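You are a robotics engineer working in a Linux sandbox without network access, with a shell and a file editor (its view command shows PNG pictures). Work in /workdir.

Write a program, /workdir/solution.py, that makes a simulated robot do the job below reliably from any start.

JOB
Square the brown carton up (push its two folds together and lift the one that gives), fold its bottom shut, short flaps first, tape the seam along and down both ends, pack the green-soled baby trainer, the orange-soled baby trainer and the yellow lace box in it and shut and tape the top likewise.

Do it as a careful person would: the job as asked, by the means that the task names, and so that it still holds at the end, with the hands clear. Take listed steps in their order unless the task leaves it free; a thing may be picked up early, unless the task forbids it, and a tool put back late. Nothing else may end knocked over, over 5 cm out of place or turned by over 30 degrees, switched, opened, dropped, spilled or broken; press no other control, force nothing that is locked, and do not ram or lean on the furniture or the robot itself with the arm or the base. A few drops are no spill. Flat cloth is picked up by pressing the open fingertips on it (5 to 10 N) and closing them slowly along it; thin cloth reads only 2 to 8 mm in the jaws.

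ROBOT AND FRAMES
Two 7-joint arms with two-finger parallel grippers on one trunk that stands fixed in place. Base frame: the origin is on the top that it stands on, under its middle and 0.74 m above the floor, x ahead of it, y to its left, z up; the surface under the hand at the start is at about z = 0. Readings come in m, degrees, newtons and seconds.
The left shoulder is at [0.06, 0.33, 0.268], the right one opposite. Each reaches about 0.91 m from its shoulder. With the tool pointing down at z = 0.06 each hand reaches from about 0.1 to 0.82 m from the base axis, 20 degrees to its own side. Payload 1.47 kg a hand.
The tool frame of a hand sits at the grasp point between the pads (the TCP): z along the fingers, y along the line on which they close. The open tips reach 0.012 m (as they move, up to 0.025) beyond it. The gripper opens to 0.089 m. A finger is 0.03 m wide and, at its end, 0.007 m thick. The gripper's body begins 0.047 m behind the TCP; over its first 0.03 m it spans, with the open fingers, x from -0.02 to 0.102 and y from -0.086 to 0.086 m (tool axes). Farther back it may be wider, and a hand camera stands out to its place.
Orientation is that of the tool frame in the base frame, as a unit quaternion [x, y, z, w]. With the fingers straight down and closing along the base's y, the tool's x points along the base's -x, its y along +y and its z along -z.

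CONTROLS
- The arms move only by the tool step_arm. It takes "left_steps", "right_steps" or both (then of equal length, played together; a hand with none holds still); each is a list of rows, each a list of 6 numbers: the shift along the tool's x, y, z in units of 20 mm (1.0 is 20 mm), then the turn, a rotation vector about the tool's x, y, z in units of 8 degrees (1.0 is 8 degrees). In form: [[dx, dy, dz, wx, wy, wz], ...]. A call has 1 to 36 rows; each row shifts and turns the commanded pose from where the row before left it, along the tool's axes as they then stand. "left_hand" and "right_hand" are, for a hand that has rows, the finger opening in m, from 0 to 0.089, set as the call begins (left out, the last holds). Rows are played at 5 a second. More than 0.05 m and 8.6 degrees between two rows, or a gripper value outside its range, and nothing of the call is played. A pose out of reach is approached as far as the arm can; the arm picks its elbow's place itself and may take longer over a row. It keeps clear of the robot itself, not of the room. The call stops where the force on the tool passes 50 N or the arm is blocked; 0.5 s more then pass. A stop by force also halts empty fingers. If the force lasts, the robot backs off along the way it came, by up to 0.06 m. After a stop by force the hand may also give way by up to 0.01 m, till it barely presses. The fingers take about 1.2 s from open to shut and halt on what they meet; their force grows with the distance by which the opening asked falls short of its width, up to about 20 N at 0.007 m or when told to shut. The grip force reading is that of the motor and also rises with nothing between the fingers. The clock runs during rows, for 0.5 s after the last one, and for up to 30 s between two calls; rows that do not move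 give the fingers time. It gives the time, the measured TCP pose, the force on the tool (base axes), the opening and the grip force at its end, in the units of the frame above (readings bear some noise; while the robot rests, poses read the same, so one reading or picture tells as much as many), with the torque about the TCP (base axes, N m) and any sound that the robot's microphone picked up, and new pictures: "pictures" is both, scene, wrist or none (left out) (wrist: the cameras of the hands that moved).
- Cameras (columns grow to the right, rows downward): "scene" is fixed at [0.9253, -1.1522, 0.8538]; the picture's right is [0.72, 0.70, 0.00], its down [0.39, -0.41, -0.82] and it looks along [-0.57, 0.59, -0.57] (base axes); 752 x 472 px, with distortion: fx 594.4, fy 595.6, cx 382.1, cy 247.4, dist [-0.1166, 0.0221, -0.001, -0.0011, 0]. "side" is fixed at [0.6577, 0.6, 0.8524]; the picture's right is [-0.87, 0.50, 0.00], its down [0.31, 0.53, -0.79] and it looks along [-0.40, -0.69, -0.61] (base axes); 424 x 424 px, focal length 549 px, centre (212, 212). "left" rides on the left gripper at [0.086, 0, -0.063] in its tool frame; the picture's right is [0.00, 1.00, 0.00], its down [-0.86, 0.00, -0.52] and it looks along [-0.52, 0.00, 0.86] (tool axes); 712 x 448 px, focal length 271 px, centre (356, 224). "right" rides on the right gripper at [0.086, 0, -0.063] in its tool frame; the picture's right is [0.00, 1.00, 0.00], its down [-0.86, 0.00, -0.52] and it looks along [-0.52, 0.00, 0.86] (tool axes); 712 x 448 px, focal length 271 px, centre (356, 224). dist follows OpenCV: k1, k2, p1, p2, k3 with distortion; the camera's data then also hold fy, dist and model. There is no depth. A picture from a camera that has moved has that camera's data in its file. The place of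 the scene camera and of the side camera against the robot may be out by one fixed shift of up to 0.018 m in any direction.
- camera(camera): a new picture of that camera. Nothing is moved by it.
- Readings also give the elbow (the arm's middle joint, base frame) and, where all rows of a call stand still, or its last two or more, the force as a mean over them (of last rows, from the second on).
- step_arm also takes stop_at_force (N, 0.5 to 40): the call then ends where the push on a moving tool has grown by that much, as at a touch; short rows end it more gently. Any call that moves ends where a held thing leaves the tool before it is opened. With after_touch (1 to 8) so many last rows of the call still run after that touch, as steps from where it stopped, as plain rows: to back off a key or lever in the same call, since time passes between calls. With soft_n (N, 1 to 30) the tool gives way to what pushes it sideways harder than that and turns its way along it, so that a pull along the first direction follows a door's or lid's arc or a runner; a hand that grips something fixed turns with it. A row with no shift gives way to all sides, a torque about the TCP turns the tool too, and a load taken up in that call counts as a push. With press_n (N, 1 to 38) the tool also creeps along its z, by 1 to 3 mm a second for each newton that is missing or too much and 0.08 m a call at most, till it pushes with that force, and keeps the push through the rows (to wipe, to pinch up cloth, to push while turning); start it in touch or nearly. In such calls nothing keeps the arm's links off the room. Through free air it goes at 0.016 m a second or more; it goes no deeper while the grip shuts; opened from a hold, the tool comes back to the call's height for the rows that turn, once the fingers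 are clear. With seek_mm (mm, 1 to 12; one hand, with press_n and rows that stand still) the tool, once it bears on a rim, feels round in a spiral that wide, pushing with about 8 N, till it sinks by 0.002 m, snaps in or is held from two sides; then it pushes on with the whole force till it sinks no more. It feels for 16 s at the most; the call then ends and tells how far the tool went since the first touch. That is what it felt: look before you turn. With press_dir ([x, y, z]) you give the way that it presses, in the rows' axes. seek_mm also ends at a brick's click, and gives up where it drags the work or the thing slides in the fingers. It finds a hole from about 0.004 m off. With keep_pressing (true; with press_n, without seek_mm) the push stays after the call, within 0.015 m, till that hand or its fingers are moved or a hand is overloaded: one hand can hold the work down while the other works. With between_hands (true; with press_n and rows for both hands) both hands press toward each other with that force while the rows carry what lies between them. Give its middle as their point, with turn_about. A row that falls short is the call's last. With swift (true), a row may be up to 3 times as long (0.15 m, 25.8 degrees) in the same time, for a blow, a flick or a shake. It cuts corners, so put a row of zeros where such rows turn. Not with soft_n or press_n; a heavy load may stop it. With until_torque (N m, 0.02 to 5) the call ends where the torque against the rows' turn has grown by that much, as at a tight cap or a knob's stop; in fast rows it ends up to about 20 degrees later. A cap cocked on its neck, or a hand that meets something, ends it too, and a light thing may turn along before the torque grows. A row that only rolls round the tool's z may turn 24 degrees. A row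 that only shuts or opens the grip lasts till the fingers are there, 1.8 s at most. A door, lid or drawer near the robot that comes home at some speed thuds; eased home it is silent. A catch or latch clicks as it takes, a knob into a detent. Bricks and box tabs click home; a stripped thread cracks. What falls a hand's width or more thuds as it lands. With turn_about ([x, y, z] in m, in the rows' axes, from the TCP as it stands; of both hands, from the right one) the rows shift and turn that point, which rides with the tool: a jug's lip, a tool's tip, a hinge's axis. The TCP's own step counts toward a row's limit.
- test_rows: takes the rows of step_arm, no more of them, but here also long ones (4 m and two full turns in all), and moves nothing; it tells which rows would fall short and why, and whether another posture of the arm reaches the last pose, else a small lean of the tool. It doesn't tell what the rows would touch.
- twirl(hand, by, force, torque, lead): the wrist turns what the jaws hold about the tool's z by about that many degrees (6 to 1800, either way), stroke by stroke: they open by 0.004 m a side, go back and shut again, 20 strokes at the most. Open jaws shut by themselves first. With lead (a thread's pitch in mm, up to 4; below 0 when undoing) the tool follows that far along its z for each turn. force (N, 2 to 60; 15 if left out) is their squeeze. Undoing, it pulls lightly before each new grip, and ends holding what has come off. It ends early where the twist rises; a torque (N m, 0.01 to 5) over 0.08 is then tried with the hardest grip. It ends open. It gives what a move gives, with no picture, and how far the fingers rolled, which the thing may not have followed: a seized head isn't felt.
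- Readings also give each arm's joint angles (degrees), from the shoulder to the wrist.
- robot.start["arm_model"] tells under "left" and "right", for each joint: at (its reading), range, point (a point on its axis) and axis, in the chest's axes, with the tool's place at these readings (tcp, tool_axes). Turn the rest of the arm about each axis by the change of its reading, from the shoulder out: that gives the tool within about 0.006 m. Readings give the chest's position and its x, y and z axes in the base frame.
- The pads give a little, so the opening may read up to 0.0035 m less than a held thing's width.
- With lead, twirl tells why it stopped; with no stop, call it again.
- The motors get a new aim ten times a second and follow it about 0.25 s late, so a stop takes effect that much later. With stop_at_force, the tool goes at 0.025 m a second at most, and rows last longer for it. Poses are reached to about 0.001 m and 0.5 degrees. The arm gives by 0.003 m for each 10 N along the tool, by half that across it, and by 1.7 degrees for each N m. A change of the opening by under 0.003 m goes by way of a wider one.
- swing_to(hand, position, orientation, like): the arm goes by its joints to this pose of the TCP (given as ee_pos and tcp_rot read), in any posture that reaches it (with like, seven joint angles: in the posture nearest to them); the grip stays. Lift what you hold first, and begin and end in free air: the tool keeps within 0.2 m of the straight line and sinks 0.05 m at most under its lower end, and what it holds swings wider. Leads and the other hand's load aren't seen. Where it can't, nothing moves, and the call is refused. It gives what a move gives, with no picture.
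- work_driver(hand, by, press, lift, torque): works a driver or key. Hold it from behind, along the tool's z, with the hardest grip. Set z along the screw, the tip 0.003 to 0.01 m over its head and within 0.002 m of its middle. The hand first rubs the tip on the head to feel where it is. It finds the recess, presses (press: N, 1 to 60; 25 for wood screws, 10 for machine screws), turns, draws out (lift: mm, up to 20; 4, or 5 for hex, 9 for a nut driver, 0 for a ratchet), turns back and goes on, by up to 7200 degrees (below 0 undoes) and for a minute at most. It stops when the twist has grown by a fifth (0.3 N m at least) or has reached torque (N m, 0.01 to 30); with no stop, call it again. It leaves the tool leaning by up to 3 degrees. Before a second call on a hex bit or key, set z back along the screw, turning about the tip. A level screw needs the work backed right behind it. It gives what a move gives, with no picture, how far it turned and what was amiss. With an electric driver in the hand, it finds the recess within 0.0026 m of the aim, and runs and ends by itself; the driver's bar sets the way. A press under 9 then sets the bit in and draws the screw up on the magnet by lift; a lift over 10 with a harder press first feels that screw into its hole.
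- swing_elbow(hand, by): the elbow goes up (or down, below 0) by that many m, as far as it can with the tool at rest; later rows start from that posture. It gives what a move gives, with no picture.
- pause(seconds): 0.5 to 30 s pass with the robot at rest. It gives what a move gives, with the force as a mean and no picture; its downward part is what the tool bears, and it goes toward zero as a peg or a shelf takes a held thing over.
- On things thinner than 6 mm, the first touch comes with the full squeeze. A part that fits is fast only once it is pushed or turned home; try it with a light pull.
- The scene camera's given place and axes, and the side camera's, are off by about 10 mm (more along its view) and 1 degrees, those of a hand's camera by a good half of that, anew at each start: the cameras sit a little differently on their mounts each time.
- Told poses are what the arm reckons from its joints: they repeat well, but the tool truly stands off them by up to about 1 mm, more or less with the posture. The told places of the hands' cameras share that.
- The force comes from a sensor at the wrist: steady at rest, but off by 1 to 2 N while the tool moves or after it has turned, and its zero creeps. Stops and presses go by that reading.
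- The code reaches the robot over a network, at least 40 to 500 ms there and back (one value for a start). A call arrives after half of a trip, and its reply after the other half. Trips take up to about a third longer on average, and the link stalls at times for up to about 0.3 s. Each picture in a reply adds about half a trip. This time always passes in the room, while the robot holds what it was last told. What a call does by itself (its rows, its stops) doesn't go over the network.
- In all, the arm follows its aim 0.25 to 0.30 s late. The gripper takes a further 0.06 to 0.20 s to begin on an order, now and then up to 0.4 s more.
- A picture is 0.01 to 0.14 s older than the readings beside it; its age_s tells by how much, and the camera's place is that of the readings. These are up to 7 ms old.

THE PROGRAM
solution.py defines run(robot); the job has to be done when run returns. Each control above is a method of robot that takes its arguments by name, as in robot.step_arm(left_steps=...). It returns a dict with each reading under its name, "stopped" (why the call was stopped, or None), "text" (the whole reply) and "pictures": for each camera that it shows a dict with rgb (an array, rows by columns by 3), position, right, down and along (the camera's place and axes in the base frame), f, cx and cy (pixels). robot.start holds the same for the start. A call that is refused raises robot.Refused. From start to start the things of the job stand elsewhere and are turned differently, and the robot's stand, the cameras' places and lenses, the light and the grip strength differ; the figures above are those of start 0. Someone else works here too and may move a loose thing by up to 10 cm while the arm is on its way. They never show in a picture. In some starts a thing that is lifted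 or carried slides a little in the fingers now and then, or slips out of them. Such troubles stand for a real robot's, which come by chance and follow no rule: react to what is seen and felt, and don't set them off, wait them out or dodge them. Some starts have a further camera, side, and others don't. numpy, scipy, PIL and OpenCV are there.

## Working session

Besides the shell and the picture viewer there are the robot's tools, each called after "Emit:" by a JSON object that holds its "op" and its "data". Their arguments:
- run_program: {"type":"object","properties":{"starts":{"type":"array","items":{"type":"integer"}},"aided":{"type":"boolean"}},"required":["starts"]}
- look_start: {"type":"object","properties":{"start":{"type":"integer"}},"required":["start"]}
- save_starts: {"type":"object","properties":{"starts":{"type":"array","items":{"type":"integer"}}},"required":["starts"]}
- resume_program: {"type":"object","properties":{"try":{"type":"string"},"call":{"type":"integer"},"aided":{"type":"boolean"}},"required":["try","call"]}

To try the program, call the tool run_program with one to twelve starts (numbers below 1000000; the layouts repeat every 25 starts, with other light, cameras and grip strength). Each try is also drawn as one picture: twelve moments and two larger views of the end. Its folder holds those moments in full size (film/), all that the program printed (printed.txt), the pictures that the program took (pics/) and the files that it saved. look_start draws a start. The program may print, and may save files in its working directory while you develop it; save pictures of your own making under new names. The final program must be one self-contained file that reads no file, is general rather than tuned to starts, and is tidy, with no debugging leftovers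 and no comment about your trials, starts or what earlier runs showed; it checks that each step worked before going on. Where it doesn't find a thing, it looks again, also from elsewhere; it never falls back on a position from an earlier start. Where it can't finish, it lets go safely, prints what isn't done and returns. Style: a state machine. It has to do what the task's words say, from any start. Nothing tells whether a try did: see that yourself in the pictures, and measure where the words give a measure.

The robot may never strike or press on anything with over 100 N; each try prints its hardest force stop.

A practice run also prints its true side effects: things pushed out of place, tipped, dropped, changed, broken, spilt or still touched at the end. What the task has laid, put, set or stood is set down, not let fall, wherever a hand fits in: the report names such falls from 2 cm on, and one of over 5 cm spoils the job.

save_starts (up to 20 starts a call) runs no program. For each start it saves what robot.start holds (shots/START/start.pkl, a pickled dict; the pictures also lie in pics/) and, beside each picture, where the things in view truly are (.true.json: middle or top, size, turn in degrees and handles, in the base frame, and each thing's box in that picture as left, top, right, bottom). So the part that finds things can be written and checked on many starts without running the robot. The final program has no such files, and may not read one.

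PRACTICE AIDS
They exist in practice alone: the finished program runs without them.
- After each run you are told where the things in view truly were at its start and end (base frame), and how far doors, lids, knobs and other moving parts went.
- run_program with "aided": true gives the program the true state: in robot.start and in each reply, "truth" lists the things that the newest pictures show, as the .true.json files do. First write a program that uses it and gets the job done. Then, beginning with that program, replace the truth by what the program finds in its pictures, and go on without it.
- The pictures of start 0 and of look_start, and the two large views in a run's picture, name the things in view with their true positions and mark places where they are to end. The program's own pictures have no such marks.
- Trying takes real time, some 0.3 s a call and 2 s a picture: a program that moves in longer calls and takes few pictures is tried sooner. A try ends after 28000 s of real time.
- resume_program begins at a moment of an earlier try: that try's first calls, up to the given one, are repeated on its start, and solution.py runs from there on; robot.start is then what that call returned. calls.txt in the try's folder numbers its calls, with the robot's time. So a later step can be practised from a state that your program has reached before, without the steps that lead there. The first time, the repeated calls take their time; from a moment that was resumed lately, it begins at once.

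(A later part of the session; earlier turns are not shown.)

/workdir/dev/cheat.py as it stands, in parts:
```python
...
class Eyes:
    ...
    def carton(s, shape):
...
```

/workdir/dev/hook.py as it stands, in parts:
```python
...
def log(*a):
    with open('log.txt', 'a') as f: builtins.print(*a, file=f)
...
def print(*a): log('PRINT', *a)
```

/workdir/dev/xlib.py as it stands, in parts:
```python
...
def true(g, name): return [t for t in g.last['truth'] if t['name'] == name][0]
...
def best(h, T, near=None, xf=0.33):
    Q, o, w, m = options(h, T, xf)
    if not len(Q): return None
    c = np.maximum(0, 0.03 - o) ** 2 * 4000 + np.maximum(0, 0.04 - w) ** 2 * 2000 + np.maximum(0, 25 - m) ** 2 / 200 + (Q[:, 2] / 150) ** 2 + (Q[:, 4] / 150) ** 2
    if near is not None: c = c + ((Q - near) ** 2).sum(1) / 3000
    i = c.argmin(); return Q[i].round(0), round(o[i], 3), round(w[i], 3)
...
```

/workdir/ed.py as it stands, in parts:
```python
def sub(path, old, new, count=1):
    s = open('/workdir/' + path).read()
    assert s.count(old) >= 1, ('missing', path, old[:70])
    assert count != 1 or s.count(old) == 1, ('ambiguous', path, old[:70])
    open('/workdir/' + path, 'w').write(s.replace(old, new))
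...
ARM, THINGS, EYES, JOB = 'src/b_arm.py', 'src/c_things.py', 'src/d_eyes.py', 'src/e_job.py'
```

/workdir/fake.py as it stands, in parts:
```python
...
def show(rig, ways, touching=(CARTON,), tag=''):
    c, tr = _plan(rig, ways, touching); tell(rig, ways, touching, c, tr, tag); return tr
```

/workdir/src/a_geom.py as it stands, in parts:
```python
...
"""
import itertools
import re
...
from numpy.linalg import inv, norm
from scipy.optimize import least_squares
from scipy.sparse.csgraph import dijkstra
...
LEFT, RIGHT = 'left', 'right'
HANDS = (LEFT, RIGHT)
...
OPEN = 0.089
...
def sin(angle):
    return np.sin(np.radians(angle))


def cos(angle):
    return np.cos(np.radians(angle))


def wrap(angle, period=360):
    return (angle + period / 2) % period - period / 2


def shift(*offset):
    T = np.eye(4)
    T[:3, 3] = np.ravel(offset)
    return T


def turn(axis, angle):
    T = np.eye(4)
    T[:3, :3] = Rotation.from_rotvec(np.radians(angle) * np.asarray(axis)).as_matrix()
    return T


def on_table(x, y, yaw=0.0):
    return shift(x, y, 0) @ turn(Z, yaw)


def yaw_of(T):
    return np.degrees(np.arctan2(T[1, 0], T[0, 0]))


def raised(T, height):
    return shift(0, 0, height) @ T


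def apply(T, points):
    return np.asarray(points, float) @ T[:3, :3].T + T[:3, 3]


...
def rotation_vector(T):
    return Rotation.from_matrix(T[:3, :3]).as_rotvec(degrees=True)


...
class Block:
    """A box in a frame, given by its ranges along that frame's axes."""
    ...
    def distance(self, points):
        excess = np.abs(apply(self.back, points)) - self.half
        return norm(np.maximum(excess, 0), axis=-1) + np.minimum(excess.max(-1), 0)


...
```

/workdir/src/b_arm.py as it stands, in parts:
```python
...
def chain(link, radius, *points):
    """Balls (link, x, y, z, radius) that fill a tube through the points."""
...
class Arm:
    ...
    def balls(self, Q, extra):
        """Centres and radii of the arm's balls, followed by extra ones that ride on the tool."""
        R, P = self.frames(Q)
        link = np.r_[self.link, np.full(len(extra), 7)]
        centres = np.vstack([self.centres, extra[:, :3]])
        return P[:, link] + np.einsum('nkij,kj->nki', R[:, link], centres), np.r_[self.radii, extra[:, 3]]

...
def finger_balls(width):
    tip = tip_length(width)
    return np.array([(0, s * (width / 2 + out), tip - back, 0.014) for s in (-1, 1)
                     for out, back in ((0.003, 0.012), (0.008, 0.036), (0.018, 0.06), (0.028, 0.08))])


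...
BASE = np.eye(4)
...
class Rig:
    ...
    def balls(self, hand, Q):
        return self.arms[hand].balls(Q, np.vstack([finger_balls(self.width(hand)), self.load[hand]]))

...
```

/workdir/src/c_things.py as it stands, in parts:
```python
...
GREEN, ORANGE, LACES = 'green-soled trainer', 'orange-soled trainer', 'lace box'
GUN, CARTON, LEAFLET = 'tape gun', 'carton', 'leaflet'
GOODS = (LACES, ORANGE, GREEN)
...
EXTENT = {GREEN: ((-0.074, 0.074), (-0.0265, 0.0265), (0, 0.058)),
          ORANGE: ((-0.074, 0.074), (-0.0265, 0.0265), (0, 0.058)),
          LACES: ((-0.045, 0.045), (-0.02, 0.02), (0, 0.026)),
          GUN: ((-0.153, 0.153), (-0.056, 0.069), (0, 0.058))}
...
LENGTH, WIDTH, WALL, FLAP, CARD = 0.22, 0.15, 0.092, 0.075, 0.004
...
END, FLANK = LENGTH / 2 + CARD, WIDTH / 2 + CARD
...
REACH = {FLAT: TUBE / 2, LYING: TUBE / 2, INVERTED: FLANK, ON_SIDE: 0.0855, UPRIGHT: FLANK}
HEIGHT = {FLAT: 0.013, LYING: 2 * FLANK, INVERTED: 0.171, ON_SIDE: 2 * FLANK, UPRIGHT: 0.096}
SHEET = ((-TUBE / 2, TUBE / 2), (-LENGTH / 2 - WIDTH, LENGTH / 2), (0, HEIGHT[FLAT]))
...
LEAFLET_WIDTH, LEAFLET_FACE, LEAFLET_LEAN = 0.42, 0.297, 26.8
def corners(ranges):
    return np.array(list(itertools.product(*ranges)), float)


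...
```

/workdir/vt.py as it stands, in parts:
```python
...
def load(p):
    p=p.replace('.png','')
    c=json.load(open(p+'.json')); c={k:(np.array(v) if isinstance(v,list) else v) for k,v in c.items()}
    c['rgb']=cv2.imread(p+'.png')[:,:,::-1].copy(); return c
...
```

```bash
cd /workdir && cat > vis.py <<'EOF'
# offline vision helpers: from vis import *
import glob, json, pickle, sys, time, os, builtins
for f in sorted(glob.glob('/workdir/src/*.py')): exec(compile(open(f).read(), f, 'exec'))
np.set_printoptions(precision=3, suppress=True, linewidth=200)
TRUE_NAME = {GREEN: 'green-soled baby trainer', ORANGE: 'orange-soled baby trainer', LACES: 'yellow lace box', GUN: 'red tape gun', CARTON: 'brown carton', LEAFLET: 'leaflet'}
def pic(p):
    c = {k: (np.array(v) if isinstance(v, list) else v) for k, v in json.load(open(p[:-4] + '.json')).items()}
    c['rgb'] = cv2.imread(p)[:, :, ::-1].copy(); return c
def truths(s):
    o = {}
    for f in glob.glob(f'/workdir/shots/{s % 25}/pics/*.true.json'):
        for t in json.load(open(f))['things']: o[t['name']] = t
    return o
def tplace(tr, name):
    t = tr[TRUE_NAME.get(name, name)]; T = on_table(*t['centre'][:2], t['yaw'])
    return T @ turn(Z, 90) if name in (GREEN, ORANGE, CARTON) else T @ turn(Z, 90) @ shift(-0.0965, 0, 0) if name == LEAFLET else T
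def pproj(c, P):
    d = np.asarray(P) - c['position']; z = np.maximum(d @ c['along'], 1e-3); return np.stack([c['cx'] + c['f'] * (d @ c['right']) / z, c['cy'] + c['f'] * (d @ c['down']) / z], -1) - .5
def fmt(v, k=1, n=0): return ','.join(f'{x * k:.{n}f}' for x in v)
def tile(ims, cols, out='/workdir/tmp/m.png', scale=1):
    ims = [cv2.resize(i, None, fx=scale, fy=scale, interpolation=cv2.INTER_AREA if scale < 1 else cv2.INTER_CUBIC) for i in ims]
    ims += [ims[0] * 0] * (-len(ims) % cols); cv2.imwrite(out, np.vstack([np.hstack(ims[i:i + cols]) for i in range(0, len(ims), cols)])[:, :, ::-1])
def ortho(c, T, xr, yr, res):
    x, y = np.meshgrid(np.arange(*xr, res), np.arange(yr[1], yr[0], -res)); uv = pproj(c, apply(T, np.stack([x, y, 0 * x], -1))).astype(np.float32)
    return cv2.remap(c['rgb'], uv[..., 0], uv[..., 1], cv2.INTER_CUBIC)
EOF
python3 - <<'EOF'
exec(open('vis.py').read())
S={}
probe={'card':(CARTON,[(x,y,.012) for x in(-.09,0,.09) for y in(.07,0,-.15)]),'lace':(LACES,[(.038,.012,.026),(-.038,.012,.026),(.038,-.012,.026),(-.038,-.012,.026)]),'hub':(GUN,[(.035+.025*cos(a),.015+.025*sin(a),.055) for a in (0,90,180,270)]),'roll':(GUN,[(.035+.047*cos(a),.015+.047*sin(a),.054) for a in range(0,360,45)]),'note':('notebook',[(.03,-.05,.014),(-.03,-.05,.014),(0,-.07,.014)])}
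W=[]
for s in range(30):
  tr=truths(s)
  for h in HANDS:
    c=pic(f'shots/{s}/pics/000_{h}.png'); im=cv2.GaussianBlur(c['rgb'].astype(np.float32),(0,0),1)+2
    px=im[:270].reshape(-1,3); g=px[(px.max(1)/px.min(1)<1.35)&(px.min(1)>90)]; w=np.median(g,0); W.append(w)
    for k,(n,P) in probe.items():
      if TRUE_NAME.get(n,n) not in tr: continue
      uv=pproj(c,apply(tplace(tr,n),P)).round().astype(int); ok=(uv[:,0]>0)&(uv[:,0]<712)&(uv[:,1]>0)&(uv[:,1]<275)
      if ok.sum()>2: v=np.median(im[uv[ok,1],uv[ok,0]],0)/w; S.setdefault(k,[]).append([np.log(v[0]/v[1]),np.log(v[2]/v[1]),v[1]])
W=np.array(W); print('white', np.percentile(np.c_[np.log(W[:,0]/W[:,1]),np.log(W[:,2]/W[:,1]),W[:,1]],[0,10,50,90,100],axis=0).T)
for k,v in S.items(): print(k,len(v),*np.percentile(v,[0,10,50,90,100],axis=0).T.round(2))
ims=[]
for run,s,fs in (('034_start15',15,('005_left','007_left','010_left')),('034_start11',11,None),('034_start0',0,None)):
  tr=truths(s); cs=[pic(f) for f in sorted(glob.glob(f'runs/{run}/pics/*t.png'))[2:]]
  for n in (GREEN,ORANGE):
    T=tplace(tr,n); cs.sort(key=lambda c: norm(c['position'][:2]-T[:2,3])+ (not 30<pproj(c,T[:3,3])[1]<290))
    ims+= [ortho(c,raised(T,.045),(-.1,.1),(-.05,.05),.0006) for c in cs[:2]]
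tile(ims,4)
EOF
```

```text
white [[ -0.106  -0.044  -0.002   0.04    0.082]
 [ -0.157  -0.106  -0.064  -0.017   0.028]
 [124.233 148.548 161.919 187.705 209.776]]
card 11 [0.18 0.19 0.21 0.23 0.23] [-0.33 -0.32 -0.31 -0.29 -0.28] [0.66 0.67 0.72 0.84 0.85]
lace 2 [0.08 0.08 0.1  0.12 0.12] [-0.88 -0.86 -0.78 -0.71 -0.69] [1.11 1.12 1.16 1.2  1.21]
note 50 [-0.51 -0.5  -0.47 -0.44  0.04] [-0.51 -0.49 -0.45 -0.42 -0.02] [0.52 0.61 0.69 0.78 0.88]
hub 1 [0.91 0.91 0.91 0.91 0.91] [-0.08 -0.08 -0.08 -0.08 -0.08] [0.42 0.42 0.42 0.42 0.42]
roll 1 [0.39 0.39 0.39 0.39 0.39] [-0.68 -0.68 -0.68 -0.68 -0.68] [0.72 0.72 0.72 0.72 0.72]
```

View /workdir/tmp/m.png

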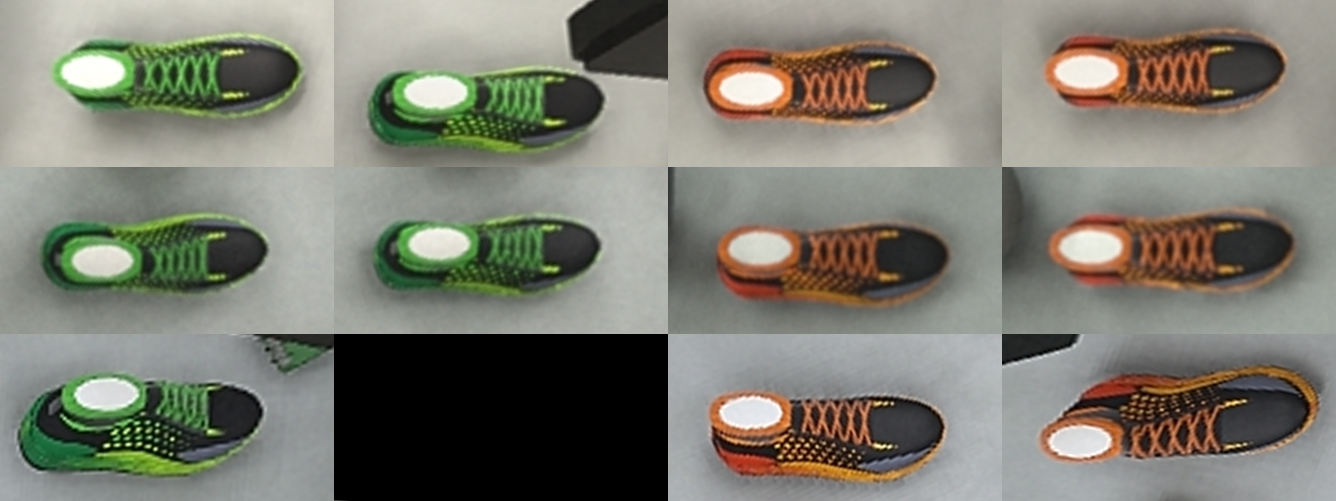

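```bash
cd /workdir && cat > src/d1_sight.py <<'EOF'


# ---------------------------------------------------------------- pictures

# Ranges of hue, saturation and brightness, once the bare table is made a grey of brightness 1.
COLOURS = {'card': ((14, 46), (0.23, 1), (0.12, 9)), 'yellow': ((41, 64), (0.36, 1), (0.35, 9)),
           'red': ((-18, 14), (0.36, 1), (0.25, 9)), 'orange': ((10, 38), (0.48, 1), (0.4, 9)),
           'green': ((70, 150), (0.22, 1), (0.35, 9)), 'black': ((-180, 180), (0, 0.4), (0, 0.5)),
           'white': ((-180, 180), (0, 0.2), (1.1, 9)), 'grey': ((-180, 180), (0, 0.2), (0.48, 9))}
SPHERE = np.array([p / norm(p) for p in corners([(-1, 0, 1)] * 3) if p.any()])


class View:
    """One picture from a hand's camera, sorted into colours."""

    def __init__(self, hand, picture, balls, mount, grey):
        self.hand, self.rgb, self.focal = hand, picture['rgb'], picture['f']
        self.centre = np.array([picture['cx'], picture['cy']]) - 0.5
        self.told = shift(picture['position'])
        self.told[:3, :3] = np.column_stack([picture[axis] for axis in ('right', 'down', 'along')])
        self.adjust(mount, grey)
        hidden = np.zeros(self.rgb.shape[:2], np.uint8)
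        for points in balls[:, None, :3] + (balls[:, 3, None, None] + 0.006) * SPHERE:
            if apply(self.back, points)[:, 2].min() > 0.01:
                cv2.fillConvexPoly(hidden, cv2.convexHull(self.pixels(points).astype(np.int32)), 1)
        self.clear = hidden == 0

    def adjust(self, mount, grey):
        """Takes on how the camera truly sits on its mount, and the colour in which it shows the table."""
        self.pose = self.told @ mount
        self.back = inv(self.pose)
        self.hsv = cv2.cvtColor(cv2.GaussianBlur((self.rgb / grey).astype(np.float32), (0, 0), 0.7), cv2.COLOR_RGB2HSV)
        self.hsv[..., 0] = wrap(self.hsv[..., 0])

    def pixels(self, points):
        seen = apply(self.back, points)
        return self.centre + self.focal * seen[..., :2] / np.maximum(seen[..., 2:], 1e-3)

    def rays(self, pixels):
        rays = np.c_[(pixels - self.centre) / self.focal, np.ones(len(pixels))]
        return rays / norm(rays, axis=1, keepdims=True)

    def read(self, image, points):
        return map_coordinates(image, self.pixels(points).T[::-1], np.float64, order=1).T

    def sees(self, points):
        return self.read(self.clear, points) > 0.99

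    def mask(self, colour):
        if colour.startswith('not '):
            return ~self.mask(colour[4:])
        return cv2.inRange(self.hsv, *np.array(COLOURS[colour], float).T) > 0

    def edge_distance(self, colour):
        """For each pixel how far it lies outside the patches of a colour; below 0 inside."""
        patches = cv2.morphologyEx((self.mask(colour) & self.clear).astype(np.uint8), cv2.MORPH_CLOSE, np.ones((3, 3)))
        outlines = cv2.findContours(patches, cv2.RETR_EXTERNAL, cv2.CHAIN_APPROX_SIMPLE)[0]
        filled = cv2.drawContours(0 * patches, [c for c in outlines if cv2.contourArea(c) > 40], -1, 1, -1)
        outside, inside = (cv2.distanceTransform(m, cv2.DIST_L2, cv2.DIST_MASK_PRECISE) for m in (1 - filled, filled | ~self.clear))
        return cv2.GaussianBlur(np.clip(outside - inside + filled - 0.5, -50, 50), (0, 0), 1)

    def outline(self, parts):
        """Points along the visible outline of some convex parts, as weights on the parts' corners."""
        points = np.vstack(parts)
        pixels, unit = self.pixels(points).astype(np.float32), np.eye(len(points))
        indices = np.split(np.arange(len(points)), np.cumsum([len(part) for part in parts])[:-1])
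        rings = [k[cv2.convexHull(pixels[k], returnPoints=False).ravel()] for k in indices]
        weights = []
        for ring in rings:
            for i, j in zip(ring, np.roll(ring, 1)):
                count = int(np.clip(norm(pixels[i] - pixels[j]) / 5, 1, 40))
                for share in (np.arange(count) + 0.5) / count:
                    weight = share * unit[i] + (1 - share) * unit[j]
                    if all(cv2.pointPolygonTest(pixels[other], weight @ pixels, True) < -1 for other in rings if other is not ring):
                        weights.append(weight)
        weights = np.reshape(weights, (-1, len(points)))
        return weights[self.sees(weights @ points)]


def share_of(views, colour, points):
    """For each point the share of the views seeing it that show the colour there; NaN if none sees it."""
    seen = np.array([view.sees(points) for view in views])
    shown = np.array([view.read(view.mask(colour), points) for view in views])
    return (shown * seen).sum(0) / np.where(seen.any(0), seen.sum(0), np.nan)


def search(views, marks, area, yaws):
    """The pose on the table at which the marks, pairs of a colour and points, match the views best."""
    cell, margin = 0.005, 56
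    xs, ys = (np.arange(low - margin * cell, high + margin * cell, cell) for low, high in area)
    size = len(xs) - 2 * margin, len(ys) - 2 * margin
    scores = np.ones((len(yaws), *size))
    for colour, points in marks:
        shares = share_of(views, colour, np.stack(np.meshgrid(xs, ys, points[0, 2], indexing='ij'), -1)[:, :, 0])
        shares = cv2.GaussianBlur(np.nan_to_num(shares, nan=0.8 if colour.startswith('not') else 0.2), (0, 0), 0.7)
        for k, yaw in enumerate(yaws):
            offsets = np.round(apply(turn(Z, yaw), points)[:, :2] / cell).astype(int) + margin
            scores[k] *= np.mean([shares[i:i + size[0], j:j + size[1]] for i, j in offsets], 0)
    k, i, j = np.unravel_index(scores.argmax(), scores.shape)
    return on_table(xs[i + margin], ys[j + margin], yaws[k]), scores.max() ** (1 / len(marks))


def fit_outline(views, colour, parts_at, spreads):
    """Finds the values, each within about its spread of 0, for which the outline of parts_at(*values) runs
    round the patches of a colour. Returns them with the share of the outline that does."""
    edges = [view.edge_distance(colour) for view in views]

    def misses(values, outlines):
        points = np.vstack(parts_at(*values * spreads))
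        return np.concatenate([view.read(edge, weights @ points) for view, edge, weights in zip(views, edges, outlines)])

    values = np.zeros(len(spreads))
    for tolerance in (6, 3, 1.5, 1):
        outlines = [view.outline(parts_at(*values * spreads)) for view in views]
        values = least_squares(lambda values: np.r_[misses(values, outlines), values], values, loss='cauchy',
                               f_scale=tolerance, xtol=1e-3, max_nfev=25).x
    left = misses(values, outlines)
    return values * spreads, np.count_nonzero(np.abs(left) < 3) / max(len(left), 20)


def crossing(view_a, rays_a, view_b, rays_b, mounts):
    """Where pairs of rays from two views meet, by how many pixels they miss, and the sine of their angle."""
    A, B = view_a.told @ mounts[view_a.hand], view_b.told @ mounts[view_b.hand]
    a, b, base = rays_a @ A[:3, :3].T, rays_b @ B[:3, :3].T, B[:3, 3] - A[:3, 3]
    normal = np.cross(a, b)
    sine = norm(normal, axis=1) + 1e-9
    depth = (np.cross(base, b) * normal).sum(1) / sine ** 2
    return A[:3, 3] + depth[:, None] * a, view_a.focal * (normal @ base) / sine / np.clip(depth, 0.01, 0.6), sine


def match_features(views):
    """For each two views the rays to the features that both show."""
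    found = []
    for view in views:
        keys, descriptors = cv2.SIFT_create(contrastThreshold=0.015).detectAndCompute(view.rgb, view.clear.astype(np.uint8))
        if len(keys) > 2:
            found.append((view, view.rays(np.array([key.pt for key in keys]) - 0.25), descriptors))
    pairs = []
    for (view_a, rays_a, seen_a), (view_b, rays_b, seen_b) in itertools.combinations(found, 2):
        matches = [m for m, n in cv2.BFMatcher().knnMatch(seen_a, seen_b, 2) if m.distance < 0.8 * n.distance]
        a, b = rays_a[[m.queryIdx for m in matches]], rays_b[[m.trainIdx for m in matches]]
        _, miss, sine = crossing(view_a, a, view_b, b, dict.fromkeys(HANDS, BASE))
        good = (np.abs(miss) < 14) & (sine > 0.12)
        pairs.append((view_a, a[good], view_b, b[good]))
    return pairs


def calibrate(pairs):
    """How each camera must be off its told place for the rays to the same features to meet."""
    def mounts(values):
        return {hand: shift(v[:3] * 0.005) @ turn(v[3:], 0.5) for hand, v in zip(HANDS, values.reshape(2, 6))}

    values = np.zeros(12)
    for tolerance in (3, 1, 0.5):
        values = least_squares(lambda v: np.concatenate([crossing(*pair, mounts(v))[1] for pair in pairs] + [0.3 * v]),
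                               values, loss='cauchy', f_scale=tolerance, xtol=1e-3).x
    return mounts(values)
EOF
cat >> src/c_things.py <<'EOF'


def oval(x, y, z, length, width=None, count=12):
    angles = np.linspace(0, 360, count, endpoint=False)
    return np.c_[x + length / 2 * cos(angles), y + (width or length) / 2 * sin(angles), np.full(count, z)]


def border(ranges, out):
    """Points round the top of a box, this far outside it."""
    along, across = (np.linspace(low - out, high + out, 5) for low, high in ranges[:2])
    return np.array([(x, y, ranges[2][1]) for x in along for y in across if x in along[::4] or y in across[::4]])


def box_looks(colour, ranges):
    return Looks([(colour, border(ranges, -0.006)), ('not ' + colour, border(ranges, 0.008))], colour, [corners(ranges)])


def trainer_looks(colour):
    heel = np.vstack([oval(-0.04, 0, 0.003, 0.068, 0.045), oval(-0.042, 0, 0.03, 0.06, 0.042), oval(-0.044, 0, 0.057, 0.05, 0.03)])
    front = np.vstack([oval(0.014, 0, 0.004, 0.11, 0.052), oval(0.02, 0, 0.02, 0.108, 0.052), oval(-0.01, 0, 0.05, 0.04, 0.02)])
    return Looks([('white', oval(-0.044, 0, 0.057, 0.016, 0.006)), (colour, oval(-0.044, 0, 0.057, 0.044, 0.028)),
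                  (colour, oval(-0.004, 0, 0.052, 0.03, 0.01)), ('black', oval(0.042, 0, 0.035, 0.02, 0.012))], 'not grey', [heel, front])


# A thing is found by its marks, and then measured by the outline that its parts have in one colour.
Looks = collections.namedtuple('Looks', 'marks colour parts')
LOOKS = {GREEN: trainer_looks('green'), ORANGE: trainer_looks('orange'),
         LACES: box_looks('yellow', EXTENT[LACES]), CARTON: box_looks('card', SHEET),
         GUN: Looks([('red', oval(0.035, 0.015, 0.056, 0.056)), ('orange', oval(0.035, 0.015, 0.054, 0.093)),
                     ('red', oval(-0.09, -0.012, 0.04, 0.11, 0.008))], 'red',
                    [oval(0.035, 0.015, 0.055, 0.073, count=24),
                     np.array([(x, -0.012 + y, 0.029 + z) for x in (-0.152, -0.026) for y, z, _ in oval(0, 0, 0, 0.024, 0.036)])])}
EOF
python3 - <<'EOF'
from ed import *
sub('src/a_geom.py','import itertools','import collections\nimport itertools'); sub('src/a_geom.py','from scipy.optimize','from scipy.ndimage import map_coordinates\nfrom scipy.optimize')
EOF
cat >> vis.py <<'EOF'
HC = shift(0.086, 0, -0.063) @ turn(Y, -31.16) @ turn(Z, 90)
def view(p, mounts=None, grey=None, width=OPEN):
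    c = pic(p); h = LEFT if 'left' in p else RIGHT; T = shift(c['position']); T[:3, :3] = np.column_stack([c[a] for a in ('right', 'down', 'along')])
    fb = finger_balls(width); balls = np.vstack([np.c_[apply(T @ inv(HC), fb[:, :3]), fb[:, 3]]] + [np.array(chain(0, r, (x, y, .03), (x, y, z)))[:, 1:] for x, y, z, r in ((.06, .33, .3, .055), (.06, -.33, .3, .055), (0, 0, .7, .018))])
    return View(h, c, balls, mounts[h] if mounts else BASE, np.full(3, 160.) if grey is None else grey[h])
def grey_of(views):
    px = np.vstack([cv2.blur(v.rgb, (5, 5))[v.clear][::7] for v in views]).astype(float) + 1; g = np.full(3, 160.)
    for lim in (1.4, 1.12, 1.08): r = px / g; g = np.median(px[(r.max(1) < lim * r.min(1)) & (r.min(1) > 0.55)], 0)
    return g
def err(T, R): E = inv(R) @ T; return f'{fmt(E[:2, 3], 1000, 1)} {yaw_of(E):.1f}'
def draw(v, parts, colour):
    im = v.rgb.copy(); im[~v.clear] //= 2; e = v.edge_distance(colour); im[np.abs(e) < .5] = (0, 0, 255)
    for u in v.pixels(v.outline(parts) @ np.vstack(parts)): cv2.circle(im, tuple(int(round(k)) for k in u), 1, (0, 255, 255), -1)
    return im
EOF
python3 - <<'EOF'
exec(open('vis.py').read())
for s in (15,11,0):
  tr=truths(s); vs=[view(f) for f in sorted(glob.glob(f'runs/034_start{s}/pics/*t.png'))]
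  t=time.time(); pairs=match_features(vs); M=calibrate(pairs); G={h:grey_of([v for v in vs if v.hand==h]) for h in HANDS}
  miss=np.concatenate([crossing(*p,M)[1] for p in pairs]); print(s,len(miss),(abs(miss)<1).sum(),*[f'{fmt(M[h][:3,3],1000,1)} {fmt(rotation_vector(M[h]),1,2)} |' for h in HANDS],f'{time.time()-t:.1f}s')
  for v in vs: v.adjust(M[v.hand],G[v.hand])
  for n in (*GOODS,GUN,CARTON):
    t=time.time(); L=LOOKS[n]; T,sc=search(vs,L.marks,((-.1,.55),(-.8,.45)),np.arange(0,360,6)); o=[]
    for sel in (vs,[v for v in vs if v.hand==LEFT],[v for v in vs if v.hand==RIGHT]):
      d,q=fit_outline(sel,L.colour,lambda *a:[apply(T@on_table(*a),p) for p in L.parts],np.array([.02,.02,10])); o.append(f'{err(T@on_table(*d),tplace(tr,n))} q{q:.2f} |')
    print('  ',n[:5],f'{sc:.2f}',err(T,tplace(tr,n)),'->',*o,f'{time.time()-t:.1f}s')
EOF
```

```text
15 1075 692 6.3,1.5,0.9 0.09,0.21,-0.15 | -0.1,-6.3,-5.7 0.55,0.52,0.20 | 1.7s
   lace  0.91 -2.5,1.9 180.0 -> 0.5,0.7 -179.4 q1.00 | 0.8,0.9 -179.4 q1.00 | 0.1,0.5 -179.5 q1.00 | 0.4s
   orang 0.74 4.1,0.1 3.0 -> -1.4,-0.1 0.1 q0.92 | -1.9,-0.8 1.2 q0.94 | -0.5,0.3 0.1 q0.90 | 0.7s
   green 0.77 3.6,-5.3 -5.0 -> 0.6,-3.0 -0.5 q0.87 | 0.9,-2.9 -0.5 q0.94 | 0.3,-3.1 -0.4 q0.79 | 0.7sTraceback (most recent call last):
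  File "<stdin>", line 10, in <module>
  File "<string>", line 15, in tplace
KeyError: 'red tape gun'
```

```bash
cd /workdir && python3 - <<'EOF'
import json
t=json.load(open('runs/034_start15/truth.json')); print(type(t), list(t)[:5] if isinstance(t,dict) else len(t)); print(str(t)[:400]); print(open('runs/034_start15/log.txt').read()[-400:])
EOF
ls runs/055_start9/*.pkl | head -3; cat lay.py | head -20
```

```text
<class 'dict'> ['brown carton', 'green-soled baby trainer', 'brown carton inside', 'orange-soled baby trainer', 'yellow lace box']
{'brown carton': {'name': 'brown carton', 'centre': [0.155, -0.128, 0.002], 'size': [0.22, 0.091, 0.004], 'yaw': -122.0, 'tilt': 0, 'foot_top_z': [0.0, 0.004]}, 'green-soled baby trainer': {'name': 'green-soled baby trainer', 'centre': [0.275, 0.224, 0.029], 'size': [0.053, 0.148, 0.058], 'yaw': -73.0, 'tilt': 0, 'foot_top_z': [0.0, 0.058]}, 'brown carton inside': {'name': 'brown carton inside', '
15,20,83,35 3.2 19.6
right 12,-46,3,132,3,84,15 1.6 23.9
right 1,-55,21,137,39,87,-65 3.5 28.1
right 33,-37,1,121,13,100,-125 3.2 32.0
right -7,-54,-26,134,-30,82,14 3.2 36.3
{'position': array([ 0.3  , -0.62 ,  0.459]), 'right': array([-0.64 , -0.762,  0.101]), 'down': array([-0.726,  0.642,  0.246]), 'along': array([-0.252,  0.084, -0.964]), 'f': 271.2, 'cx': 356.0, 'cy': 224.0, 'age_s': 0.033}

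runs/055_start9/mem_0413_pin_short_flaps.pkl
runs/055_start9/mem_0444_fold_last_flap.pkl
runs/055_start9/mem_0455_take_gun.pkl
from vt import *
def things(s):
    o={}
    for f in glob.glob(f'shots/{s}/pics/*.true.json'):
        for t in json.load(open(f))['things']: o[t['name']]=t
    if 'brown carton' not in o:
        t=[v for k,v in o.items() if 'flap' in k and 'back' in k]
        if t:
            t=t[0]; a=A(t['axis'])*(-1 if 'top' in t['name'] else 1); yaw=np.degrees(np.arctan2(a[1],a[0]))
            o['brown carton']=dict(centre=list(np.round(A(t['pivot'])-rot('z',yaw)@[.15,.046*(1 if 'top' in t['name'] else -1),0],3)),yaw=round(yaw))
        else: o['brown carton']=dict(centre=[.126,-.095,0],yaw=-90.01)
    return o
def rect(c,yaw,sx,sy,off=0):
    T=pose([c[0],c[1],0],rot('z',yaw)); return A([pt(T,off+a*sx/2,b*sy/2,0)[:2] for a,b in((1,1),(1,-1),(-1,-1),(-1,1))])
if __name__=='__main__':
    im=np.full((850,1400,3),255,np.uint8); px=lambda P:np.int32(np.c_[(0.55-A(P)[:,1])*1000,(0.7-A(P)[:,0])*1000])
    for v in np.arange(-0.8,0.71,0.1):
        cv2.polylines(im,[px([[v,-1],[v,1]]),px([[-1,v],[1,v]])],False,(225,225,225)); cv2.putText(im,f'{v:.1f}',tuple(px([[v,0.55]])[0]),0,0.4,0); cv2.putText(im,f'{v:.1f}',tuple(px([[0.68,v]])[0]),0,0.4,0)
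    for s in range(25):
        if s in(0,17): continue
```

```bash
cd /workdir && cat >> vis.py <<'EOF'
def survey_of(s):
    vs=[view(f) for f in sorted(glob.glob(f'/workdir/runs/034_start{s}/pics/*t.png'))]; pairs=match_features(vs); M=calibrate(pairs); G={h:grey_of([v for v in vs if v.hand==h]) for h in HANDS}
    for v in vs: v.adjust(M[v.hand],G[v.hand])
    return vs, json.load(open(f'/workdir/runs/034_start{s}/truth.json')), pairs, M, G
EOF
cat > tmp/v1.py <<'EOF'
exec(open('vis.py').read())
ims=[]
for s in (15,11,0):
  vs,tr,pairs,M,G=survey_of(s)
  for n in (*GOODS,GUN,CARTON):
    L=LOOKS[n]; T,sc=search(vs,L.marks,((-.1,.55),(-.8,.45)),np.arange(0,360,6)); o=[]
    for sel in ([v for v in vs if v.hand==LEFT],[v for v in vs if v.hand==RIGHT],vs):
      d,q=fit_outline(sel,L.colour,lambda *a:[apply(T@on_table(*a),p) for p in L.parts],np.array([.02,.02,10])); o.append(f'{err(T@on_table(*d),tplace(tr,n))} q{q:.2f} |')
    print(s,n[:5],f'{sc:.2f}',*o)
    if n in (GREEN,ORANGE,GUN) and s!=0:
      T=tplace(tr,n); R=40 if n!=GUN else 100
      for v in [v for v in vs if (v.pixels(T[:3,3])>R*1.3).all() and (v.pixels(T[:3,3])<[712-R*1.3,300])].__iter__() if 0 else [v for v in vs if (v.pixels(T[:3,3])>R*1.4).all() and (v.pixels(T[:3,3])<[712-R*1.4,300]).all()][:2]:
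        u=v.pixels(T[:3,3]+[0,0,.03]).astype(int); r=int(R*1.3); ims.append(cv2.resize(draw(v,[apply(T,p) for p in L.parts],L.colour)[max(0,u[1]-r):u[1]+r,max(0,u[0]-r):u[0]+r],(300,300),interpolation=cv2.INTER_CUBIC))
tile(ims,4)
EOF
python3 - < tmp/v1.py
```

```text
15 lace  0.91 0.8,0.9 -179.4 q1.00 | 0.1,0.5 -179.5 q1.00 | 0.5,0.7 -179.4 q1.00 |
15 orang 0.74 -1.9,-0.8 1.2 q0.94 | -0.5,0.3 0.1 q0.90 | -1.4,-0.1 0.1 q0.92 |
15 green 0.77 0.9,-2.9 -0.5 q0.94 | 0.3,-3.1 -0.4 q0.79 | 0.6,-3.0 -0.5 q0.87 |
15 tape  0.97 1.9,-7.2 0.6 q0.97 | 2.4,-5.6 -0.0 q0.97 | 2.4,-5.9 0.1 q0.97 |Traceback (most recent call last):
  File "<stdin>", line 6, in <module>
  File "/workdir/src/d1_sight.py", line 98, in search
    scores[k] *= np.mean([shares[i:i + size[0], j:j + size[1]] for i, j in offsets], 0)
                 ~~~~~~~^^^^^^^^^^^^^^^^^^^^^^^^^^^^^^^^^^^^^^^^^^^^^^^^^^^^^^^^^^^^^^^
    return _methods._mean(a, axis=axis, dtype=dtype,
           ~~~~~~~~~~~~~~^^^^^^^^^^^^^^^^^^^^^^^^^^^
                          out=out, **kwargs)
                          ^^^^^^^^^^^^^^^^^^
    arr = asanyarray(a)
ValueError: setting an array element with a sequence. The requested array has an inhomogeneous shape after 2 dimensions. The detected shape was (16, 130) + inhomogeneous part.
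```

View /workdir/tmp/m.png

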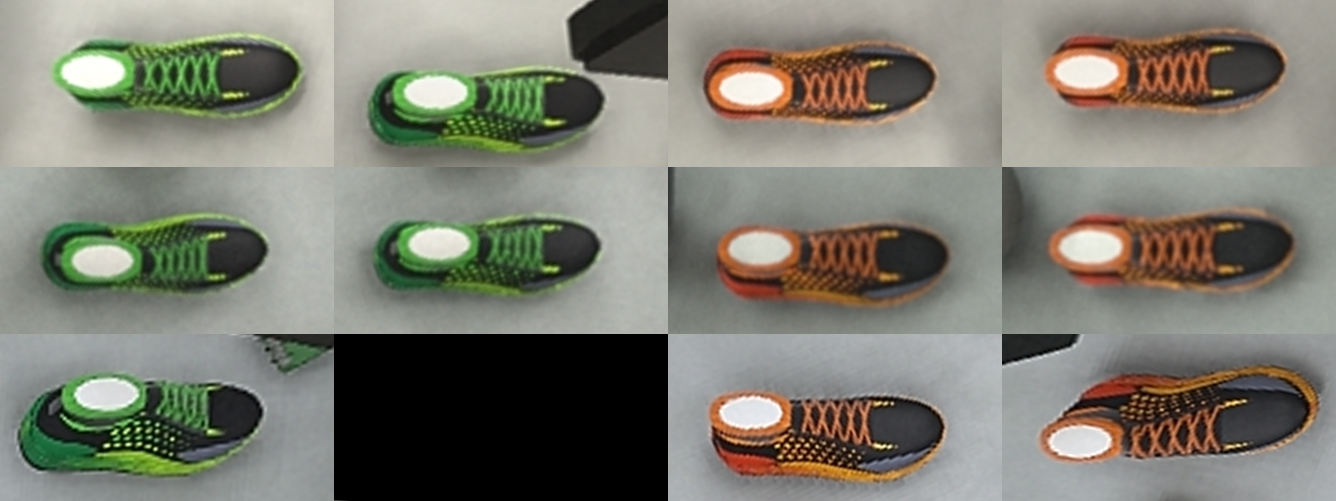

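```bash
cd /workdir && python3 - <<'EOF'
from ed import *
sub('src/d1_sight.py','    cell, margin = 0.005, 56\n','    cell = 0.005\n    margin = int(max(norm(points[:, :2], axis=1).max() for _, points in marks) / cell) + 2\n')
EOF
echo "SIGHT='src/d1_sight.py'; EYES='src/d2_eyes.py'" >> ed.py; python3 - < tmp/v1.py
```

```text
15 lace  0.91 0.8,0.9 0.6 q1.00 | 0.1,0.5 0.5 q1.00 | 0.5,0.7 0.6 q1.00 |
15 orang 0.74 -1.9,-0.8 1.2 q0.94 | -0.5,0.3 0.1 q0.90 | -1.4,-0.1 0.1 q0.92 |
15 green 0.77 0.9,-2.9 -0.5 q0.94 | 0.3,-3.1 -0.4 q0.79 | 0.6,-3.0 -0.5 q0.87 |
15 tape  0.97 1.9,-7.2 0.6 q0.97 | 2.4,-5.6 -0.0 q0.97 | 2.4,-5.9 0.1 q0.97 |
15 carto 0.81 -0.5,-3.6 0.6 q0.97 | -0.8,-2.8 0.5 q0.94 | -0.7,-3.2 0.6 q0.95 |
11 lace  0.91 0.6,0.6 -0.4 q0.99 | 1.6,0.8 0.1 q1.00 | 1.0,0.8 -0.1 q0.99 |
11 orang 0.71 1.5,0.7 0.9 q0.97 | 0.8,-2.7 -0.5 q0.95 | 1.1,-0.8 0.0 q0.92 |
11 green 0.78 -1.3,-1.8 0.8 q0.97 | -4.3,-2.2 1.4 q0.96 | -2.0,-2.0 1.0 q0.96 |
11 tape  0.93 2.4,-3.9 0.6 q0.95 | 2.8,-5.7 0.5 q0.95 | 2.7,-5.2 0.6 q0.95 |
11 carto 0.79 1.7,-152.9 -180.0 q0.95 | 1.4,-150.2 -179.4 q0.87 | 1.5,-151.3 -179.6 q0.92 |
0 lace  0.88 0.8,-4.1 -178.9 q0.93 | 0.8,-0.9 -179.4 q1.00 | 0.8,-1.3 -179.3 q0.98 |
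0 orang 0.66 3.2,0.8 1.2 q0.84 | 1.8,-1.4 -0.2 q0.89 | 2.5,-0.8 0.2 q0.90 |
0 green 0.73 3.2,-3.0 1.6 q0.92 | -2.3,1.0 2.0 q0.92 | -2.0,1.0 2.0 q0.92 |
0 tape  0.97 1.6,-3.6 0.1 q1.00 | -0.2,-3.1 0.5 q0.98 | 1.0,-3.5 0.1 q0.99 |
0 carto 0.81 0.9,1.8 0.2 q0.80 | 0.3,-0.6 0.1 q0.95 | 0.6,-0.3 0.2 q0.88 |
```

View /workdir/tmp/m.png

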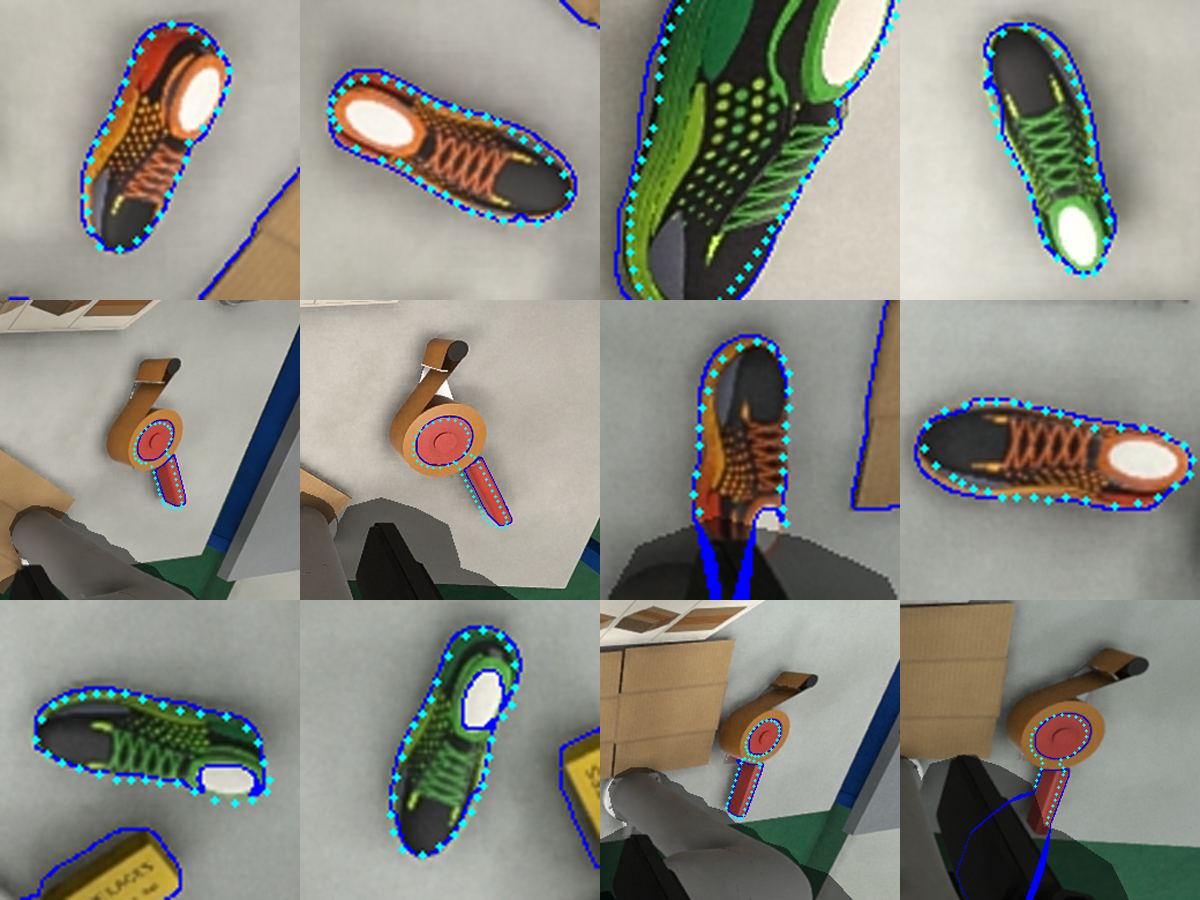

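```bash
cd /workdir && python3 - <<'EOF'
from ed import *
sub(SIGHT,"(0, 0.2), (0.48, 9))}","(0, 0.2), (0.48, 1.32))}")
open(SIGHT,'a').write('''

def table_grey(views):
    pixels = np.vstack([cv2.blur(view.rgb, (5, 5))[view.clear][::7] for view in views]) + 1.0
    grey = PLAIN_GREY
    for tint in (1.4, 1.12, 1.08):
        ratios = pixels / grey
        grey = np.median(pixels[(ratios.max(1) < tint * ratios.min(1)) & (ratios.min(1) > 0.55)], axis=0)
    return grey


def find_leaflet(pairs, mounts):
    """The leaflet's pose, from the features that lie in a plane leaning as its face does; None if too few do."""
    points = np.vstack([p[(np.abs(miss) < 1) & (sine > 0.2)] for p, miss, sine in (crossing(*pair, mounts) for pair in pairs)])
    points = points[Block(BASE, (-0.5, 0.65), (-0.9, 0.45), (0.02, 0.28)).distance(points) < 0]
    face, heading = points[:0], 0
    for yaw in range(0, 360, 2):
        depths = points @ (turn(Z, yaw) @ turn(Y, LEAFLET_LEAN))[:3, 0]
        for near in np.abs(depths - depths[::5, None]) < 0.005:
            if near.sum() > len(face):
                face, heading = points[near], yaw
    if len(face) < 25:
        return None
    x, y, z = apply(turn(Z, -heading), face).T
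    slope, offset = np.polyfit(y, x - z * sin(LEAFLET_LEAN) / cos(LEAFLET_LEAN), 1)
    middles = np.arange(y.min(), y.max(), 0.002)
    covered = (np.abs(y - middles[:, None]) < LEAFLET_WIDTH / 2).sum(1)
    middle = middles[covered >= covered.max() - 1].mean()
    return turn(Z, heading) @ on_table(offset + slope * middle, middle, -np.degrees(slope))


def locate(views, looks, area, yaws, guesses=(), spreads=()):
    """Where a thing is: (how well it fits, pose, further values of its shape)."""
    found, score = search(views, looks.marks, area, yaws)
    best = 0, None, None
    for start in [found, *guesses] if score > 0.45 else guesses:
        values, fit = fit_outline(views, looks.colour, lambda *v: [apply(start @ on_table(*v[:3]), part) for part in looks.parts(*v[3:])],
                                  np.array([0.02, 0.02, 10, *spreads]))
        if fit > best[0]:
            best = fit, start @ on_table(*values[:3]), values[3:]
    return best


def facing_sheet(views, sheet):
    """The flat carton's outline is the same either way round, but the slots between its upper flaps are not."""
    def slot_brightness(T):
        lines = [apply(T, corners(((-0.11, -0.09, -0.07, 0.07, 0.09, 0.11), [LENGTH / 2 - WIDTH + off], [0.01])))
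                 for off in np.arange(-0.008, 0.009, 0.001)]
        return min(np.concatenate([view.read(view.hsv[..., 2], line)[view.sees(line)] for view in views] + [[1]]).mean() for line in lines)

    return min(sheet, sheet @ on_table(0, -WIDTH, 180), key=slot_brightness)
''')
sub(SIGHT,"SPHERE = np","PLAIN_GREY = np.full(3, 160.0)\nSPHERE = np")
s=open(THINGS).read(); a=s.index('def box_looks')
s=s[:a]+'''# A thing is found by its marks, and then measured by the outline that its parts have in one colour.
Looks = collections.namedtuple('Looks', 'marks colour parts')


def box_looks(colour, ranges):
    marks = [(colour, border(ranges, -0.006)), ('not ' + colour, border(ranges, 0.008))]
    return Looks(marks, colour, lambda: [corners(ranges)])


def trainer_looks(colour):
    marks = [('white', oval(-0.044, 0, 0.057, 0.016, 0.006)), (colour, oval(-0.044, 0, 0.057, 0.044, 0.028)),
             (colour, oval(-0.004, 0, 0.052, 0.03, 0.01)), ('black', oval(0.042, 0, 0.035, 0.02, 0.012))]
    heel = np.vstack([oval(-0.04, 0, 0.003, 0.068, 0.047), oval(-0.042, 0, 0.03, 0.06, 0.042), oval(-0.044, 0, 0.057, 0.05, 0.03)])
    front = np.vstack([oval(0.014, 0, 0.004, 0.11, 0.054), oval(0.02, 0, 0.02, 0.108, 0.052), oval(-0.01, 0, 0.05, 0.04, 0.02)])
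    return Looks(marks, 'not grey', lambda: [heel, front])


def gun_looks():
    marks = [('red', oval(0.035, 0.015, 0.056, 0.056)), ('orange', oval(0.035, 0.015, 0.054, 0.093)),
             ('red', oval(-0.09, -0.012, 0.04, 0.11, 0.008))]
    handle = np.array([(x, -0.012 + y, 0.029 + z) for x in (-0.152, -0.026) for y, z, _ in oval(0, 0, 0, 0.024, 0.036)])
    return Looks(marks, 'red', lambda: [oval(0.035, 0.015, 0.055, 0.073, count=24), handle])


def carton_looks(stance, flaps):
    """The squared carton. Its shape has a skew and, while it stands, a change of angle for each upper flap."""
    reach, height = REACH[stance], HEIGHT[stance]

    def parts(skew=0.0, *bends):
        shear = np.eye(4)
        shear[1, 0 if flaps else 2] = skew
        shapes = [corners(((-reach, reach), (-END, END), (0, height)))]
        for k, bend in enumerate(bends):
            out, half, z = ((LENGTH / 2, WIDTH / 2 - CARD, height - 2 * CARD), (WIDTH / 2, LENGTH / 2, height - CARD))[k % 2]
            hinge = turn(Z, 90 - 90 * k) @ shift(out, 0, z) @ turn(Y, -flaps[k % 2] - bend)
            shapes.append(apply(hinge, corners(((0, CARD), (-half, half), (0, FLAP)))))
        return [apply(shear, shape) for shape in shapes]

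    marks = [('card', border(((-reach, reach), (-END, END), (0, z)), -0.007)) for z in (0.007, height - 0.007)]
    if flaps and not flaps[1]:
        marks.append(('card', corners(((-WIDTH / 2, WIDTH / 2), (-0.1, 0, 0.1), [height + FLAP - 0.02]))))
    return Looks(marks, 'card', parts)


LOOKS = {GREEN: trainer_looks('green'), ORANGE: trainer_looks('orange'), GUN: gun_looks(),
         LACES: box_looks('yellow', EXTENT[LACES]), CARTON: box_looks('card', SHEET)}
'''
open(THINGS,'w').write(s)
EOF
ls -d runs/03[5-9]* runs/04*; for r in runs/03[5-9]* runs/04* runs/05*; do grep -c '== survey' $r/log.txt; done | tr '\n' ' '
python3 - <<'EOF'
exec(open('vis.py').read())
for s in (15,11,0):
  vs,tr,pairs,M,G=survey_of(s); t=time.time(); L=find_leaflet(pairs,M); print(s,fmt(L[:2,3],1000),err(L,tplace(tr,LEAFLET)),time.time()-t)
  q,T,_=locate(vs,LOOKS[CARTON],((-.1,.55),(-.8,.45)),np.arange(0,360,6)); print(q,err(facing_sheet(vs,T),tplace(tr,CARTON)))
EOF
```

```text
runs/035_start1
runs/036_start1
runs/037_start1
runs/038_start9
runs/039_start9
runs/040_start9
runs/041_start9
runs/042_start9
runs/043_start9
runs/044_start9
runs/045_start9
runs/046_start9
runs/047_start9
runs/048_start9
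runs/049_start9
1 0 0 1 1 0 0 0 0 0 0 0 0 0 0 0 0 0 0 0 0 15 415,-223 3.0,-0.2 0.5 0.035338640213012695
0.9504021447721179 -0.7,-3.2 0.6
11 354,-209 10.1,0.0 0.5 0.05900120735168457
0.9236812570145904 0.4,-1.3 0.4Traceback (most recent call last):
  File "<stdin>", line 3, in <module>
TypeError: 'NoneType' object is not subscriptable
```

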